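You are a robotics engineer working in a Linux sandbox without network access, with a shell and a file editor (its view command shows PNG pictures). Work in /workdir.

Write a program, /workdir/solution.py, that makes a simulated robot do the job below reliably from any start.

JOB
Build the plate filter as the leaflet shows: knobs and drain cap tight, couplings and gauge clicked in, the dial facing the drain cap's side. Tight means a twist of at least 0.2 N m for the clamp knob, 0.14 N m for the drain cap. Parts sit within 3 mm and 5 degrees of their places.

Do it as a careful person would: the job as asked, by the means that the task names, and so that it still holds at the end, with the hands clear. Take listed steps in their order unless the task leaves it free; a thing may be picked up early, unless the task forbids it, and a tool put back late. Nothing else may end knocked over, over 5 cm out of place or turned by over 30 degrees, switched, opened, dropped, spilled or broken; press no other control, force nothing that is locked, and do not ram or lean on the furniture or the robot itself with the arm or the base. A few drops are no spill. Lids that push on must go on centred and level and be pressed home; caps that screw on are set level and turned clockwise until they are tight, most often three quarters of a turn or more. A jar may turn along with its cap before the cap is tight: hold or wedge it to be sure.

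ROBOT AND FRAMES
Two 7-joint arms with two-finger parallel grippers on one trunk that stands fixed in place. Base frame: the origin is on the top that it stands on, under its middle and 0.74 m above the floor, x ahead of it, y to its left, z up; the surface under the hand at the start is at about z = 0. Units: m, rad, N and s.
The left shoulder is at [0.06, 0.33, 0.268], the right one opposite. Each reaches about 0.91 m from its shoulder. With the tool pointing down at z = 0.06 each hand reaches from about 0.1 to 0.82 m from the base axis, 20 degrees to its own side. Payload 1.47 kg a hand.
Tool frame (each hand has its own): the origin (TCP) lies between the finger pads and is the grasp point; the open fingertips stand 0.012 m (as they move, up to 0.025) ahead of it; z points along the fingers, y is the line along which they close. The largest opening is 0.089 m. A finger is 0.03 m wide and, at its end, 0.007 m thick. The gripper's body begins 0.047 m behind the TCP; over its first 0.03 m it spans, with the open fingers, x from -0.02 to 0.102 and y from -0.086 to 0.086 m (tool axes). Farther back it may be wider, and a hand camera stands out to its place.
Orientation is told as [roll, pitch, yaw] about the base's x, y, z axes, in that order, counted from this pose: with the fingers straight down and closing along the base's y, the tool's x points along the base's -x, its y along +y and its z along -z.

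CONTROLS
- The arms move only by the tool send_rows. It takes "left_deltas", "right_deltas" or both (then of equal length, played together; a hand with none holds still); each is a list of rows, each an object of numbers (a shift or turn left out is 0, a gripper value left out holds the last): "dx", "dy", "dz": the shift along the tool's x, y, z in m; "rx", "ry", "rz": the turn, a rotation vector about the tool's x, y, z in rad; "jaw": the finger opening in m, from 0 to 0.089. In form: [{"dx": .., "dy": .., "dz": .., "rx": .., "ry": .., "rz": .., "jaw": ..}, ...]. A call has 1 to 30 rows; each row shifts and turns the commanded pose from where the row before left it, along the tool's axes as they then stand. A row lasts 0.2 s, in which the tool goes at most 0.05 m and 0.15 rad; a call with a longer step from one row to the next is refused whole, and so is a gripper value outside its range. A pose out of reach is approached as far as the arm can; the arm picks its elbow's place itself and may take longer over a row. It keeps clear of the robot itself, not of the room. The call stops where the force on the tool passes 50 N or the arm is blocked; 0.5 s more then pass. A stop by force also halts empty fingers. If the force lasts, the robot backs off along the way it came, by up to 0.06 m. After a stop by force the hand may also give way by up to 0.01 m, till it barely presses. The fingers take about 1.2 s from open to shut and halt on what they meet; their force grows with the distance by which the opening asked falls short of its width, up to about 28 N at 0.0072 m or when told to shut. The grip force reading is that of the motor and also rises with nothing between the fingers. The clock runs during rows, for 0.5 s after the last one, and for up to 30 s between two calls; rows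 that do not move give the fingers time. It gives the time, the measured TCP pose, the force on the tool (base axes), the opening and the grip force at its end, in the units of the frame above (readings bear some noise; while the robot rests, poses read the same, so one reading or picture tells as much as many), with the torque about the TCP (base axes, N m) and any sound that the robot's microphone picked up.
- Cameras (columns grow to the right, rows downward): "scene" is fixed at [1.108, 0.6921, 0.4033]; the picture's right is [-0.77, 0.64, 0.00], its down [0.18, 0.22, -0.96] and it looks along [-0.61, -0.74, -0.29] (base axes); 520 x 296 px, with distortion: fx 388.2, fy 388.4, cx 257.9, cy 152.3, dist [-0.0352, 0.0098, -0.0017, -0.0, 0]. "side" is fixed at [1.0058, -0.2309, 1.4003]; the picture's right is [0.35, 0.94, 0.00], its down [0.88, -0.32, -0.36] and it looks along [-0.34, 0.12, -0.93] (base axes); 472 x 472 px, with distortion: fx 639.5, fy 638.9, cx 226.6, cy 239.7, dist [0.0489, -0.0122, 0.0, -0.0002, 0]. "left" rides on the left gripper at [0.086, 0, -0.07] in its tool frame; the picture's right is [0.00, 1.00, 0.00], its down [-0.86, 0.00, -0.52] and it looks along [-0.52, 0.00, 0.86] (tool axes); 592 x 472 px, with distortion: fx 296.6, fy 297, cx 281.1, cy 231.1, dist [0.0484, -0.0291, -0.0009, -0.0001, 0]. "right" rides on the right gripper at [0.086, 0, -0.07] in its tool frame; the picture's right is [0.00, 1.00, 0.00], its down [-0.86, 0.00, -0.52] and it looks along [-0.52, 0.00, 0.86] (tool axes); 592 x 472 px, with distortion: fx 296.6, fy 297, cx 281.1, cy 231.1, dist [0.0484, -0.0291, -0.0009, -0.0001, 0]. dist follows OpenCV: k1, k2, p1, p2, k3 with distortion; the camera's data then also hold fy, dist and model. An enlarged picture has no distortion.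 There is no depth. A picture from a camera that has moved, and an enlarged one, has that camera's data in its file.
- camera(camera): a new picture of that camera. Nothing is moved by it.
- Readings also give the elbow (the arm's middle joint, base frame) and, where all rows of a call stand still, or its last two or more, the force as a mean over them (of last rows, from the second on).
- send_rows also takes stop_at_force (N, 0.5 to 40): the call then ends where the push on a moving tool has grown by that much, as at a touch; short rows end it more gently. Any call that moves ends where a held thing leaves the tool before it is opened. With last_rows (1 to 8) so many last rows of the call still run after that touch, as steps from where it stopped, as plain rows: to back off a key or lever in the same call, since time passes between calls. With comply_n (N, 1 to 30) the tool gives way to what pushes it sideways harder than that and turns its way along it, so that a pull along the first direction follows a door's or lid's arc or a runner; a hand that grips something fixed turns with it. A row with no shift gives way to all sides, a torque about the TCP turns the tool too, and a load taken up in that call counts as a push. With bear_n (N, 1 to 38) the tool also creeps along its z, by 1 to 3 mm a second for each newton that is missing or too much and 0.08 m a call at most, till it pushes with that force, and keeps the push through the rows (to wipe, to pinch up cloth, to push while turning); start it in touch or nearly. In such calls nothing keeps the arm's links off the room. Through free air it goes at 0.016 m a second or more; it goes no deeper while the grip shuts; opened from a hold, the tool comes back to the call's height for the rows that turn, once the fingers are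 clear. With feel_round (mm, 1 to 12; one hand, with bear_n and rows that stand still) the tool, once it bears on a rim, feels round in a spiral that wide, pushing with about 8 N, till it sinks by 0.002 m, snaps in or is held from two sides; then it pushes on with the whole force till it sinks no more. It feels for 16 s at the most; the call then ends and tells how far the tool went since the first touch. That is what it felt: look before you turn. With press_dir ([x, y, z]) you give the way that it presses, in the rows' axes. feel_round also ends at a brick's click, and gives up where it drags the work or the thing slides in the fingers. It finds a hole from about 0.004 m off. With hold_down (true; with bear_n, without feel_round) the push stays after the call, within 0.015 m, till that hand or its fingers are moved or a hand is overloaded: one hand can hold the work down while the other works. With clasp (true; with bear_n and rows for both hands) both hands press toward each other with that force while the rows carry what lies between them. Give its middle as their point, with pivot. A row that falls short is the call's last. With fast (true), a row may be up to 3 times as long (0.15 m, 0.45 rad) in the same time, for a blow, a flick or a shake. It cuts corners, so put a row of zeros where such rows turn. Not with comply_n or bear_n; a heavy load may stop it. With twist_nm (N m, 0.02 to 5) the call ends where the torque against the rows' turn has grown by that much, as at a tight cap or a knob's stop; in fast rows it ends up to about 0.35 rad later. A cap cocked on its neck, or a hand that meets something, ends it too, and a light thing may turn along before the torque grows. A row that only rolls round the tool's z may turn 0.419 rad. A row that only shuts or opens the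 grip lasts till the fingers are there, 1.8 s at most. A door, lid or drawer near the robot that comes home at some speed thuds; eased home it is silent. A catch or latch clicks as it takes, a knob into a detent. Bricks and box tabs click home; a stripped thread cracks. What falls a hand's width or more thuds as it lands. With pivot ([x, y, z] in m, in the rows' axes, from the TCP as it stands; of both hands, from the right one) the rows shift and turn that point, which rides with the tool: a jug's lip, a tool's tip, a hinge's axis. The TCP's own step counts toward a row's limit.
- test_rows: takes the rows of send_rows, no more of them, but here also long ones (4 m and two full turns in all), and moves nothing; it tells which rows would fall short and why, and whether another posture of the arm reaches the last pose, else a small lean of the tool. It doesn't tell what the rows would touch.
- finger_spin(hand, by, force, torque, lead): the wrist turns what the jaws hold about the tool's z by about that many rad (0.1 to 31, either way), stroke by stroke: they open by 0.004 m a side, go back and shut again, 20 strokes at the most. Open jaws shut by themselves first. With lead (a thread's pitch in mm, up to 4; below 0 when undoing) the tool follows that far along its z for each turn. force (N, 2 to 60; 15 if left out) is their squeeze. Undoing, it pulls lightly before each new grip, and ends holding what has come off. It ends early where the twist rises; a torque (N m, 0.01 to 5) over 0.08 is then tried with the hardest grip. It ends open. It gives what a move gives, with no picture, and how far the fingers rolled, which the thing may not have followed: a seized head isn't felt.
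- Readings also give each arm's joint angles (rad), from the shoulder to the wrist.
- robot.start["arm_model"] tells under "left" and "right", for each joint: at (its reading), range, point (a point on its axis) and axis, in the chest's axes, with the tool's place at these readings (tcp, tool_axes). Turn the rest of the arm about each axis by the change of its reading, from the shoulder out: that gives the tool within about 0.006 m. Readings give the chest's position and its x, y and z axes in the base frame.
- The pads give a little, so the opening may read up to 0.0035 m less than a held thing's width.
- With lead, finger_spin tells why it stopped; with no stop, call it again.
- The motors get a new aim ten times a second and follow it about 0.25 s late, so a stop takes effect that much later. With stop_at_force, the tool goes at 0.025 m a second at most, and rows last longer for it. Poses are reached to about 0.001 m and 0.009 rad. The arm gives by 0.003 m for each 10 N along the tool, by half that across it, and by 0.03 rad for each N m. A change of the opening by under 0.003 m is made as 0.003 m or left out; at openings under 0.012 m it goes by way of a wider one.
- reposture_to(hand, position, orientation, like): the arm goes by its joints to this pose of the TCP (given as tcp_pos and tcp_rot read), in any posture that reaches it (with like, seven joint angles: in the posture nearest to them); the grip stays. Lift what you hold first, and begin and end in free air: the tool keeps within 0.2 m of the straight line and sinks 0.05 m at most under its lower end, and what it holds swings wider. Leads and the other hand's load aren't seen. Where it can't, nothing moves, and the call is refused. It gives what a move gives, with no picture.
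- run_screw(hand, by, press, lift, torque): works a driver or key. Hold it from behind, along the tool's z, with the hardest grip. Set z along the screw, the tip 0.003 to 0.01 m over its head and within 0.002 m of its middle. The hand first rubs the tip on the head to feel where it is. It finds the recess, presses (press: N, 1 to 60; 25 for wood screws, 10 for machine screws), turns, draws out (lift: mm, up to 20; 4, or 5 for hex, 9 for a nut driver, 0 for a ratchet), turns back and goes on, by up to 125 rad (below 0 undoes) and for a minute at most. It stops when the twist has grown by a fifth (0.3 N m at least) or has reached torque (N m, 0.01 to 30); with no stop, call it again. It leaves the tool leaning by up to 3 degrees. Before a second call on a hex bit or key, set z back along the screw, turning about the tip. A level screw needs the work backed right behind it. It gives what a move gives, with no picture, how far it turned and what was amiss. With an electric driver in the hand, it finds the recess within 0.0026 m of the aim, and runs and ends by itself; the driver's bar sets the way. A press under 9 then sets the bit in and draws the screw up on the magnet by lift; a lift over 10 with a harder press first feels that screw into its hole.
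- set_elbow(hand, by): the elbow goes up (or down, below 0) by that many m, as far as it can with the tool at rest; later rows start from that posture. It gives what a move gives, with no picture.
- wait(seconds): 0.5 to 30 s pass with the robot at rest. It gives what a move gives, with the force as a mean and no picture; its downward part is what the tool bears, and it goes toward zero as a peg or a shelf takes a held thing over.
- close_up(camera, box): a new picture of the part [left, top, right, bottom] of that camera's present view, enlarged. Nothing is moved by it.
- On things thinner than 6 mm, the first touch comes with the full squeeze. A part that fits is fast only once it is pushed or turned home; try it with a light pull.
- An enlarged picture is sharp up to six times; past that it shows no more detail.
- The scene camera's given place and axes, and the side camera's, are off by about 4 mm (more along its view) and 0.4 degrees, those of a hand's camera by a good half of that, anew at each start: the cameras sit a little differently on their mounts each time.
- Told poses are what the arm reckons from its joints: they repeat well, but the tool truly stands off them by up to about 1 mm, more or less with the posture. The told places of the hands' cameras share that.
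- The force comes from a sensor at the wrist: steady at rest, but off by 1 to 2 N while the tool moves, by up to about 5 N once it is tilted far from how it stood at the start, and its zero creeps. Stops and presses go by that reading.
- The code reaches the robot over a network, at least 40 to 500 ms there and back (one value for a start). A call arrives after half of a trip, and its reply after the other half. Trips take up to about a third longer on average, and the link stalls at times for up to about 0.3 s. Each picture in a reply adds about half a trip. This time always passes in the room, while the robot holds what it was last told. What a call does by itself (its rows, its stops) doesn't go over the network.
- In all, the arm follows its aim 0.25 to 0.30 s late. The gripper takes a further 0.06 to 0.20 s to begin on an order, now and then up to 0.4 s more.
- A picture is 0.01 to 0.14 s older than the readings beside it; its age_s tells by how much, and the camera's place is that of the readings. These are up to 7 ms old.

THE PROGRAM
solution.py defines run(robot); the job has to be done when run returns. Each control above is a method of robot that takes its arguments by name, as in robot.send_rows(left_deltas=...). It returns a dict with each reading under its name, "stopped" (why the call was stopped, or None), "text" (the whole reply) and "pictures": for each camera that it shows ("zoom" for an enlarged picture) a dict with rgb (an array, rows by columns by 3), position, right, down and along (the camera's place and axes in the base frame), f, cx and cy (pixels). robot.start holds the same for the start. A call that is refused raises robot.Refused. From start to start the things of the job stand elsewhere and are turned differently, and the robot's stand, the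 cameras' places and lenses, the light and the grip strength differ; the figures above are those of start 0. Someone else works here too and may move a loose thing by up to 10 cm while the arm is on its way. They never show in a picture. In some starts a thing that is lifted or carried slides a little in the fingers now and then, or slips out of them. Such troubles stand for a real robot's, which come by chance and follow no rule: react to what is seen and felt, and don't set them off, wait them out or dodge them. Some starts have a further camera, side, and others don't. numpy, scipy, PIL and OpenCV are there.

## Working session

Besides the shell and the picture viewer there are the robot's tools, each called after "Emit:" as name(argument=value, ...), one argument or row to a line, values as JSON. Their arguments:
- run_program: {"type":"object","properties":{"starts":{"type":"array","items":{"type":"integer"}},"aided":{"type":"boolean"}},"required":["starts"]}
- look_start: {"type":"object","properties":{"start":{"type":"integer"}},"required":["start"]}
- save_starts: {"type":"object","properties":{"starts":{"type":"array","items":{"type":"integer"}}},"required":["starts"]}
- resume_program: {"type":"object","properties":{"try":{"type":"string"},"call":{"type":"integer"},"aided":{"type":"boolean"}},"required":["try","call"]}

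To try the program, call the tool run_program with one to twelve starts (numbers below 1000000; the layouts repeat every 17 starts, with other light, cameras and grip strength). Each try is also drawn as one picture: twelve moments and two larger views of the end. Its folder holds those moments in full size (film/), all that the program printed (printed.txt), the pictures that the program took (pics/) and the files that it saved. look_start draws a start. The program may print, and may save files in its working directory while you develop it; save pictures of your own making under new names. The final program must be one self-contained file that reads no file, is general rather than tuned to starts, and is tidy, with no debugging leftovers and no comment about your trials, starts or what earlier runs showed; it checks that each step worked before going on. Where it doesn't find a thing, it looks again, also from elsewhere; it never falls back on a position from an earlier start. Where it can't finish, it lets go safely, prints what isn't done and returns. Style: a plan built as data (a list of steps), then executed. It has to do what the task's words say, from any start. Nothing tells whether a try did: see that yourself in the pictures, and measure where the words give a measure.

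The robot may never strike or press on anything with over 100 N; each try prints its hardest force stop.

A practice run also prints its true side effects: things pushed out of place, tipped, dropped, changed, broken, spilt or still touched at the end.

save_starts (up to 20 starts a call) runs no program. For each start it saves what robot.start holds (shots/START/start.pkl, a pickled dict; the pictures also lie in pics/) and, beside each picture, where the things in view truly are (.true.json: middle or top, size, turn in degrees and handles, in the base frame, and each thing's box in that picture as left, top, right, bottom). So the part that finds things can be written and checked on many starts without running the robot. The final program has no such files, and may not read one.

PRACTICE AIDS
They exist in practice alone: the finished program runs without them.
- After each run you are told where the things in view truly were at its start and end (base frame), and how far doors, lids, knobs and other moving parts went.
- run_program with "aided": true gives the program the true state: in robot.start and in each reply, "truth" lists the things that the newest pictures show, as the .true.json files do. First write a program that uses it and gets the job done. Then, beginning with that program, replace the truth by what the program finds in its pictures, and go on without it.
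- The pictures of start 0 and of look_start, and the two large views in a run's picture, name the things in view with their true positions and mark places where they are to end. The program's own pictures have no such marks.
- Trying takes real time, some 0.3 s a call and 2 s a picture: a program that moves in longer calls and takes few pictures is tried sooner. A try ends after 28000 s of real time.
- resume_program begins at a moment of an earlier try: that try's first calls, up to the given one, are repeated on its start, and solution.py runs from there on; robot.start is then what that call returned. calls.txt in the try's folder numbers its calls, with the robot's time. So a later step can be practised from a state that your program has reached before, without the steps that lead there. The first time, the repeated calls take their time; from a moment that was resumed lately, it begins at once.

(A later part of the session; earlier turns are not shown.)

```bash
cd /workdir && ls && wc -l src/*.py
```

```text
__pycache__
build.py
cal.py
col.py
dev.py
dims.py
dims2.py
drift.py
e1.py
ed.py
ex.py
fx.py
ikk.py
kin.py
mont.py
off.py
pics
q.py
runs
shots
solution.py
src
src_032
src_035
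start0
t1.py
tb.py
trace.py.txt
tri.py
tt.py
up.py
up2.py
v
xl.py
    84 src/a_geometry.py
   269 src/b_shapes.py
   161 src/c_fit.py
   258 src/d_search.py
   352 src/e_arm.py
   152 src/f_clutter.py
   254 src/g_bench.py
   117 src/h_routes.py
   248 src/i_carry.py
   239 src/j_fasten.py
    74 src/k_plan.py
  2208 total
```

```bash
cd /workdir && cat src/a_geometry.py src/e_arm.py
```

```text
import itertools
from dataclasses import dataclass, replace
from functools import cached_property

import cv2
import numpy as np
from scipy.spatial import KDTree
from scipy.spatial.distance import cdist
from scipy.spatial.transform import Rotation

MM = 0.001
X, Y, Z = np.eye(3)


# ---------------------------------------------------------------- geometry

def unit(v):
    return v / np.maximum(np.linalg.norm(v, axis=-1, keepdims=True), 1e-12)


def turn(rotvec):
    return Rotation.from_rotvec(rotvec).as_matrix()


def rotvec_of(R):
    return Rotation.from_matrix(R).as_rotvec()


def frame(R=np.eye(3), p=(0, 0, 0)):
    T = np.eye(4)
    T[:3, :3], T[:3, 3] = R, p
    return T


def shifted(T, by):
    return frame(T[:3, :3], T[:3, 3] + by)


def raised(T, by):
    return shifted(T, Z * by)


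def spun(T, angle):
    """A pose turned about its own z."""
    return T @ frame(turn(Z * angle))


def inverse(T):
    return frame(T[:3, :3].T, -T[:3, :3].T @ T[:3, 3])


def apply(T, points):
    return np.asarray(points) @ T[:3, :3].T + T[:3, 3]


def heading(angle):
    return np.array([np.cos(angle), np.sin(angle), 0.0])


def wrapped(angle):
    return (angle + np.pi) % (2 * np.pi) - np.pi


def angle_between(a, b):
    return float(np.arccos(np.clip(unit(a) @ unit(b), -1, 1)))


def swing(a, b):
    """The shortest rotation that takes direction a to direction b."""
    return turn(unit(np.cross(a, b)) * angle_between(a, b))


def axes_from(z, y):
    """Right-handed axes with this z, and a y as near as can be to the one given."""
    x = unit(np.cross(y, z))
    return np.column_stack([x, np.cross(unit(z), x), unit(z)])


def flat_distance(a, b):
    return float(np.hypot(a[0] - b[0], a[1] - b[1]))


def spread(count, whole=2 * np.pi):
    return np.arange(count) * whole / count


# ---------------------------------------------------------------- an arm's links

WRIST, WRIST_OFFSET = np.array([0.0, 0.0, -0.247]), 0.076
UPPER_ARM, FOREARM, ELBOW_KINK = 0.2977, 0.3512, 0.177
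HOUSING = np.array([(share * 0.075 * (1 - t), 0.2 * t) for t in np.linspace(0, 1, 9) for share in (0, 0.5, 1)])      # inward, upward
HOUSING_RADIUS, THIRD_ANGLES = 0.07, np.linspace(-1.35, 0.75, 8)


class Linkage:
    """Foresees an arm's postures, to keep its shoulder off the leaflet's upper edge, which stands close before it."""

    def __init__(self, start, side):
        self.sign = 1 if side == "left" else -1
        self.model = {name: np.array(values) for name, values in start["arm_model"][side].items()}
        self.chest = np.array(start["chest position"])
        self.shoulder, axes = self.chest + self.model["point"][0], self.model["axis"]
        self.swing_sign, self.roll_sign = np.sign([axes[0, 2], axes[6] @ self.model["tool_axes"][2]])
        self.edge = np.array([self.shoulder + 0.11 * heading(-self.sign * a) for a in np.linspace(0, 1.1, 9)])     # till it is seen

    def tool_at(self, joints):
        """The tool's pose at these joint angles, and how it shifts and turns with each of them."""
        model, T, points, axes = self.model, frame(p=self.chest), [], []
        for point, axis, R in zip(model["point"], model["axis"], turn(model["axis"] * (joints - model["at"])[:, None])):
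            points.append(apply(T, point))
            axes.append(T[:3, :3] @ axis)
            T = T @ frame(R, point - R @ point)
        tool = T @ frame(model["tool_axes"].T, model["tcp"])
        return tool, np.hstack([np.cross(axes, tool[:3, 3] - points), axes]).T

    def follow(self, joints, poses):
        """The postures in which rows lead through these poses: the joints take the least step each time."""
        postures = []
        for pose in poses:
            for _ in range(2):
                tool, slopes = self.tool_at(joints)
                miss = np.r_[pose[:3, 3] - tool[:3, 3], rotvec_of(pose[:3, :3] @ tool[:3, :3].T)]
                joints = joints + np.clip(slopes.T @ np.linalg.solve(slopes @ slopes.T + 1e-5 * np.eye(6), miss), -0.5, 0.5)
            postures.append(joints)
        return postures

    def swivels(self, joints, pose):
        """Postures near this one that hold the tool at the same pose."""
        for way in (1, -1):
            posture, step = joints, way * np.linalg.svd(self.tool_at(joints)[1])[2][-1]
            for _ in range(6):
                idle = np.linalg.svd(self.tool_at(posture)[1])[2][-1]
                step = idle * np.sign(idle @ step)
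                posture, = self.follow(posture + 0.25 * step, [pose])
                yield posture

    def forearm(self, pose):
        """Roughly where the forearm ends at a pose of the tool, and the way it points."""
        wrist, along = apply(pose, WRIST), pose[:3, 2]
        way = wrist - self.shoulder
        for _ in range(2):
            end = wrist - WRIST_OFFSET * unit(way - along * (way @ along))
            span = end - self.shoulder
            bend = np.sqrt(max(0.33 ** 2 - span @ span / 4, 0.002))
            way = unit(0.55 * span - bend * unit(np.cross(span, np.cross(Z + 0.2 * self.sign * Y, span))))
        return end, way

    def shoulder_angles(self, end):
        """Several sets of angles of the first three joints with which the forearm ends at a point."""
        x, y, z = end - self.shoulder
        stretch = np.sqrt(x * x + y * y + z * z)
        lift = ELBOW_KINK + np.arccos(np.clip((UPPER_ARM ** 2 + stretch ** 2 - FOREARM ** 2) / (2 * UPPER_ARM * stretch), -1, 1))
        aside = np.arcsin(np.clip(stretch * np.sin(lift) * np.sin(THIRD_ANGLES) / np.hypot(x, y), -1, 1))
        pitch = np.arctan2(np.hypot(x, y) * np.cos(aside), z) - np.arctan2(np.sin(lift) * np.cos(THIRD_ANGLES), np.cos(lift))
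        return np.column_stack([self.swing_sign * np.arctan2(y, x) - aside, pitch, THIRD_ANGLES])

    def edge_gaps(self, postures):
        """The gap between the upper arm and the leaflet's edge in each of these postures."""
        swung, pitch = self.swing_sign * postures[:, 0], postures[:, 1]
        inward = self.sign * np.column_stack([np.sin(swung), -np.cos(swung), 0 * swung])
        upward = np.column_stack([np.cos(swung) * np.sin(pitch), np.sin(swung) * np.sin(pitch), np.cos(pitch)])
        points = self.shoulder + HOUSING @ np.stack([inward, upward], axis=1)
        return cdist(points.reshape(-1, 3), self.edge).reshape(len(postures), -1).min(axis=1) - HOUSING_RADIUS

    def unease(self, postures):
        """For each posture, about 1 if the upper arm nears the leaflet, the elbow hangs to one side or a joint nears its stop."""
        postures = np.array(postures)
        low, high = self.model["range"][:postures.shape[1]].T
        room = np.minimum(postures - low, high - postures).min(axis=1)
        hang = np.abs(np.sin(postures[:, 1]) * np.sin(postures[:, 2]))
        excess = [(0.026 - self.edge_gaps(postures)) / 0.011, (hang - 0.15) / 0.3, np.abs(postures[:, 2] + 0.2) - 0.5, (0.25 - room) / 0.12]
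        return np.sum(np.maximum(excess, 0) ** 2, axis=0)


# ---------------------------------------------------------------- an arm with its hand and camera

DOWN = np.diag([-1.0, 1.0, -1.0])
OPEN = 0.089
CAMERA = np.array([0.0857, 0.0, -0.0704])
MOUNT = frame(axes_from(np.array([-0.5171, 0, 0.8559]), -X - 0.6042 * Z), CAMERA)
SIGHT = unit(np.array([-0.34, 0.0, 0.94]))      # a line of sight that passes between and above the fingers
ROLL_LIMIT = 2.75
ROW_NAMES, ROW_SHIFT, ROW_TURN = ("dx", "dy", "dz", "rx", "ry", "rz"), 0.045, 0.135


class Trouble(Exception):
    """Something did not go as planned."""


class Hopeless(Trouble):
    """Trying again would not help."""


class Astray(Trouble):
    """Something near the hand is not where it was thought to be."""


class Slipped(Astray):
    """A part has left the fingers."""


def trouble_with(action, *arguments):
    """Do something. Gives the trouble that it ran into, if any."""
    try:
        action(*arguments)
    except Trouble as trouble:
        return trouble
    return None


def tool_axes(yaw, lean=(0, 0, 0)):
    """The tool pointing down with its camera toward a heading, then leant by a rotation vector."""
    return turn(lean) @ turn(Z * (yaw + np.pi)) @ DOWN


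def yaw_and_lean(R):
    upright = swing(R[:, 2], -Z)
    x = upright @ R[:, 0]
    return np.arctan2(x[1], x[0]), -rotvec_of(upright)


def looking_at(point, R, distance):
    """The tool's pose that has a point in the clear part of its camera's view."""
    return frame(R, point - R @ (CAMERA + SIGHT * distance))


def apart(a, b):
    """The distance and the angle between two poses."""
    step = inverse(a) @ b
    return np.linalg.norm(step[:3, 3]), np.linalg.norm(rotvec_of(step[:3, :3]))


def row_between(a, b):
    step = inverse(a) @ b
    return dict(zip(ROW_NAMES, map(float, (*step[:3, 3], *rotvec_of(step[:3, :3])))))


class Arm(Linkage):
    def __init__(self, robot, side):
        super().__init__(robot.start, side)
        self.robot, self.side = robot, side
        self.mount_error, self.gains, self.lens = np.eye(4), 1.0, robot.start["pictures"][side]
        self.parking = frame(tool_axes(-self.sign * 0.6), (0.33, self.sign * 0.47, 0.37))
        self.load = None        # the Part in the fingers, with its pose in the tool's frame
        self.jaw, self.shunned = OPEN, []
        self.read(robot.start)
        self.aim = self.pose

    def read(self, reply):
        def reading(name):
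            return np.array(reply[f"{self.side}_{name}"], float)
        self.pose = frame(Rotation.from_euler("xyz", reading("tcp_rot")).as_matrix() @ DOWN, reading("tcp_pos"))
        self.force, self.twist, self.opening = reading("ft_force"), reading("ft_torque")[2], float(reading("width"))
        self.joints, self.elbow, self.reply = reading("joint angles"), reading("elbow"), reply
        self.roll = self.roll_sign * self.joints[6]
        x, y, _ = self.forearm(self.pose)[1] @ self.pose[:3, :3]
        self.roll_bias = self.roll + np.arctan2(y, x)

    def call(self, control, **arguments):
        try:
            self.read(getattr(self.robot, control)(**arguments))
        except self.robot.Refused as refusal:
            raise Trouble(f"the {self.side} arm can't do that: {refusal}") from refusal
        self.aim = self.pose

    def send(self, rows, **options):
        """Play rows. Gives False if the call ended early."""
        self.call("send_rows", **{f"{self.side}_deltas": rows}, **options)
        self.jaw = rows[-1].get("jaw", self.jaw)
        if self.load and ("left the tool" in (self.reply["stopped"] or "") or self.opening < self.jaw + MM):
            raise Slipped(f"the {self.load.kind.name} slipped out of the fingers")
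        return not self.reply["stopped"]

    def roll_at(self, pose, way=None):
        """The angle of the last joint at a pose; close to the present one, its reading is the guide."""
        x, y, _ = (self.forearm(pose)[1] if way is None else way) @ pose[:3, :3]
        close = np.linalg.norm(pose[:3, 3] - self.pose[:3, 3]) < 0.17 and pose[:3, 2] @ self.pose[:3, 2] > 0.85
        return wrapped(close * self.roll_bias - np.arctan2(y, x))

    def strain(self, pose):
        """How awkward a pose is for this arm: about 1 near a limit, infinite beyond it."""
        lean = np.arccos(np.clip(-pose[2, 2], -1, 1))
        if lean > 1.36:
            return np.inf
        end, way = self.forearm(pose)
        stretch, roll, straight = np.linalg.norm(end - self.shoulder), abs(self.roll_at(pose, way)), way @ pose[:3, 2]
        if not 0.2 < stretch < 0.638 or roll > 2.9 or straight > 0.97 or (unease := self.unease(self.shoulder_angles(end)).min()) > 4:
            return np.inf
        excess = np.maximum([(stretch - 0.56) / 0.07, (roll - 2.1) / 0.6, (straight - 0.8) / 0.13], 0)
        failures = sum(np.all(np.less(apart(pose, other), (0.03, 0.2))) for other in self.shunned)
        return float(excess @ excess + 0.3 * lean ** 2 + 0.2 * stretch + unease + failures)

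    def between(self, a, b, shift, angle):
        """Poses from a to b in steps of at most this size; the hand turns the way round that its wrist allows."""
        (yaw_a, lean_a), (yaw_b, lean_b) = yaw_and_lean(a[:3, :3]), yaw_and_lean(b[:3, :3])
        spin, way = yaw_b - yaw_a, b[:3, 3] - a[:3, 3]
        near = np.linalg.norm(way[:2]) < 0.1 and apart(a, b)[1] < 0.3
        wanted = 0.0 if near else self.roll_at(a) - self.roll_at(b)
        spin += 2 * np.pi * np.round((wanted - spin) / (2 * np.pi))
        turned = np.hypot(spin, 1.4 * np.linalg.norm(lean_b - lean_a))
        count = int(np.ceil(max(np.linalg.norm(way) / shift, turned / angle, 1e-3)))
        return [frame(tool_axes(yaw_a + t * spin, lean_a + t * (lean_b - lean_a)), a[:3, 3] + t * way)
                for t in np.arange(1, count + 1) / count]

    def path(self, stops, shift, angle, pause=0):
        """The poses of a way through these stops, resting at each corner for so many rows."""
        poses = [self.aim]
        for stop in stops:
            if max(apart(poses[-1], stop)) > 1e-5:
                poses += [poses[-1]] * pause * (len(poses) > 1) + self.between(poses[-1], stop, shift, angle)
        return poses

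    def can_follow(self, stops):
        """Whether the robot says that it reaches all along these stops."""
        paths = (self.path(stops, 1.0, angle) for angle in (0.4, 0.6, 0.9, 1.4, 2.5))
        poses = next(path for path in paths if len(path) <= 31)
        rows = [row_between(a, b) for a, b in itertools.pairwise(poses)]
        try:
            return not rows or "fall short" not in self.robot.test_rows(**{f"{self.side}_deltas": rows})["text"]
        except self.robot.Refused:
            return False

    def play(self, poses, jaw=None, **options):
        rows = [row_between(a, b) | ({} if jaw is None else {"jaw": float(jaw)}) for a, b in itertools.pairwise(poses)]
        if through := self.send(rows, **options):
            self.expect(poses[-1])
        return through

    def move(self, *stops, jaw=None, shift=ROW_SHIFT, **options):
        """Go through these poses. Gives False if a force ended the move early."""
        poses = self.path(stops, shift, ROW_TURN)
        return all(self.play(poses[k:k + 31], jaw, **options) for k in range(0, len(poses) - 1, 30))

    def roam(self, stops, jaw=None, then=()):
        """Go through these poses in short legs, each in a posture that suits it; the last also suits the poses to follow."""
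        poses = self.path(stops, ROW_SHIFT, ROW_TURN, pause=1)
        while len(poses) > 1:
            leg = list(itertools.takewhile(
                lambda pose: angle_between(pose[:3, 2], poses[0][:3, 2]) < 0.5 and apart(pose, poses[0])[1] < 1.7, poses[:31]))
            poses = poses[len(leg) - 1:]
            if self.swivel_for(leg[::-2][::-1] + list(then if len(poses) == 1 else ())):
                plumb = list(itertools.takewhile(lambda pose: np.allclose(pose[:2], leg[0][:2]), leg[:-1]))
                leg = leg[len(plumb) - 1:]
                self.move(leg[0])
            if not self.play(leg, jaw):
                return False
        return True

    def expect(self, pose):
        """Note that the arm was told to hold this pose, unless it stays away from it even when given time."""
        def arrived():
            return np.all(np.less(apart(pose, self.pose), (1.7 * MM, 0.02)))
        if not arrived():
            self.call("wait", seconds=0.5)
        if arrived():
            self.aim = pose

    def is_at(self, pose):
        return np.all(np.less(apart(self.pose, pose), (5 * MM, 0.05)))

    def parked(self):
        return apart(self.pose, self.parking)[0] < 0.03

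    def settle(self, pose, finely=False):
        """Trim away what the arm misses a pose by; finely, by the place that the camera tells."""
        for _ in range(3):
            if np.all(np.less(apart(pose, self.pose), (0.3 * MM, 0.006) if finely else (0.8 * MM, 0.008))):
                break
            self.aim = self.pose
            self.move(pose)
            if finely:
                self.look(pose[:3, 3], 0.05)

    def reposture(self, pose, like=None):
        """Go by the joints, into the posture nearest to the one given or else into an easy one."""
        if like is None:
            choices = self.shoulder_angles(self.forearm(pose)[0])
            like = (*choices[np.argmin(self.unease(choices))], 1.9, 0, 1.3, self.roll_sign * self.roll_at(pose))
        self.call("reposture_to", hand=self.side, position=pose[:3, 3].tolist(), like=[float(q) for q in like],
                  orientation=Rotation.from_matrix(pose[:3, :3] @ DOWN).as_euler("xyz").tolist())
        self.expect(pose)

    def swivel_for(self, poses):
        """If rows through these poses would make the posture uneasy, go up and swivel the elbow. Gives whether it did."""
        def cost(posture):
            unease = self.unease(self.follow(posture, poses))
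            return unease.max() + unease[-1]
        as_it_is = cost(self.joints)
        lifts = (raised(self.aim, max(height - self.aim[2, 3], 0)) for height in (0.26, 0.22, 0.18))
        high = next((pose for pose in lifts if as_it_is > 0.8 and self.strain(pose) < 3), None)
        if high is None:
            return False
        lifted = self.follow(self.joints, [self.aim, *self.between(self.aim, high, 0.06, 1)])[-1]
        least, best = min(((cost(q) + 0.5 * self.unease([q, (q + lifted) / 2]).max() + 0.1 * np.linalg.norm(q - lifted), q)
                           for q in self.swivels(lifted, high)), key=lambda choice: choice[0])
        if least > as_it_is - 0.4:
            return False
        self.move(high)
        trouble_with(self.reposture, high, best)
        return True

    def set_jaw(self, opening):
        aim = self.aim
        self.send([{"jaw": float(np.clip(opening, 0, OPEN))}])
        self.aim = aim

    def carried(self, tool):
        """The load, if any, as a shape with its pose when the tool is at this pose."""
        return [(self.load.kind.shape, tool @ self.load.pose)] if self.load else []

    def height_over(self, pose):
        return self.pose[2, 3] - pose[2, 3]

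    def picture(self, box):
        """An enlarged picture, taken at rest. Its camera's place tells the hand's pose more finely than the readings do."""
        for _ in range(3):
            zoom = self.robot.close_up(camera=self.side, box=[int(v) for v in box])["pictures"]["zoom"]
            before, self.pose = self.pose, camera_pose(zoom) @ inverse(MOUNT)
            if apart(before, self.pose)[0] < 1.5 * MM:
                break
        return View(zoom, self.mount_error, self.pose, self.opening, self.gains)

    def look(self, point, radius):
        """An enlarged picture of a ball round a point."""
        lens, size = self.lens, np.array(self.lens["rgb"].shape[1::-1])
        *across, depth = apply(inverse(self.pose @ MOUNT), point)
        depth = max(depth, 0.02)
        middle = lens["f"] * np.array(across) / depth + (lens["cx"], lens["cy"])
        half = np.clip(lens["f"] * radius / depth, size[1] / 12, size[1] / 2) * size / size[1]
        middle = np.clip(middle, half, size - half)
        return self.picture([*(middle - half), *(middle + half)])

    def panorama(self):
        """Two enlarged pictures that together show all that lies above the fingers."""
        height, width = self.lens["rgb"].shape[:2]
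        return [self.picture([left, 0, left + 0.575 * width, 0.575 * height]) for left in (0, 0.425 * width)]
```

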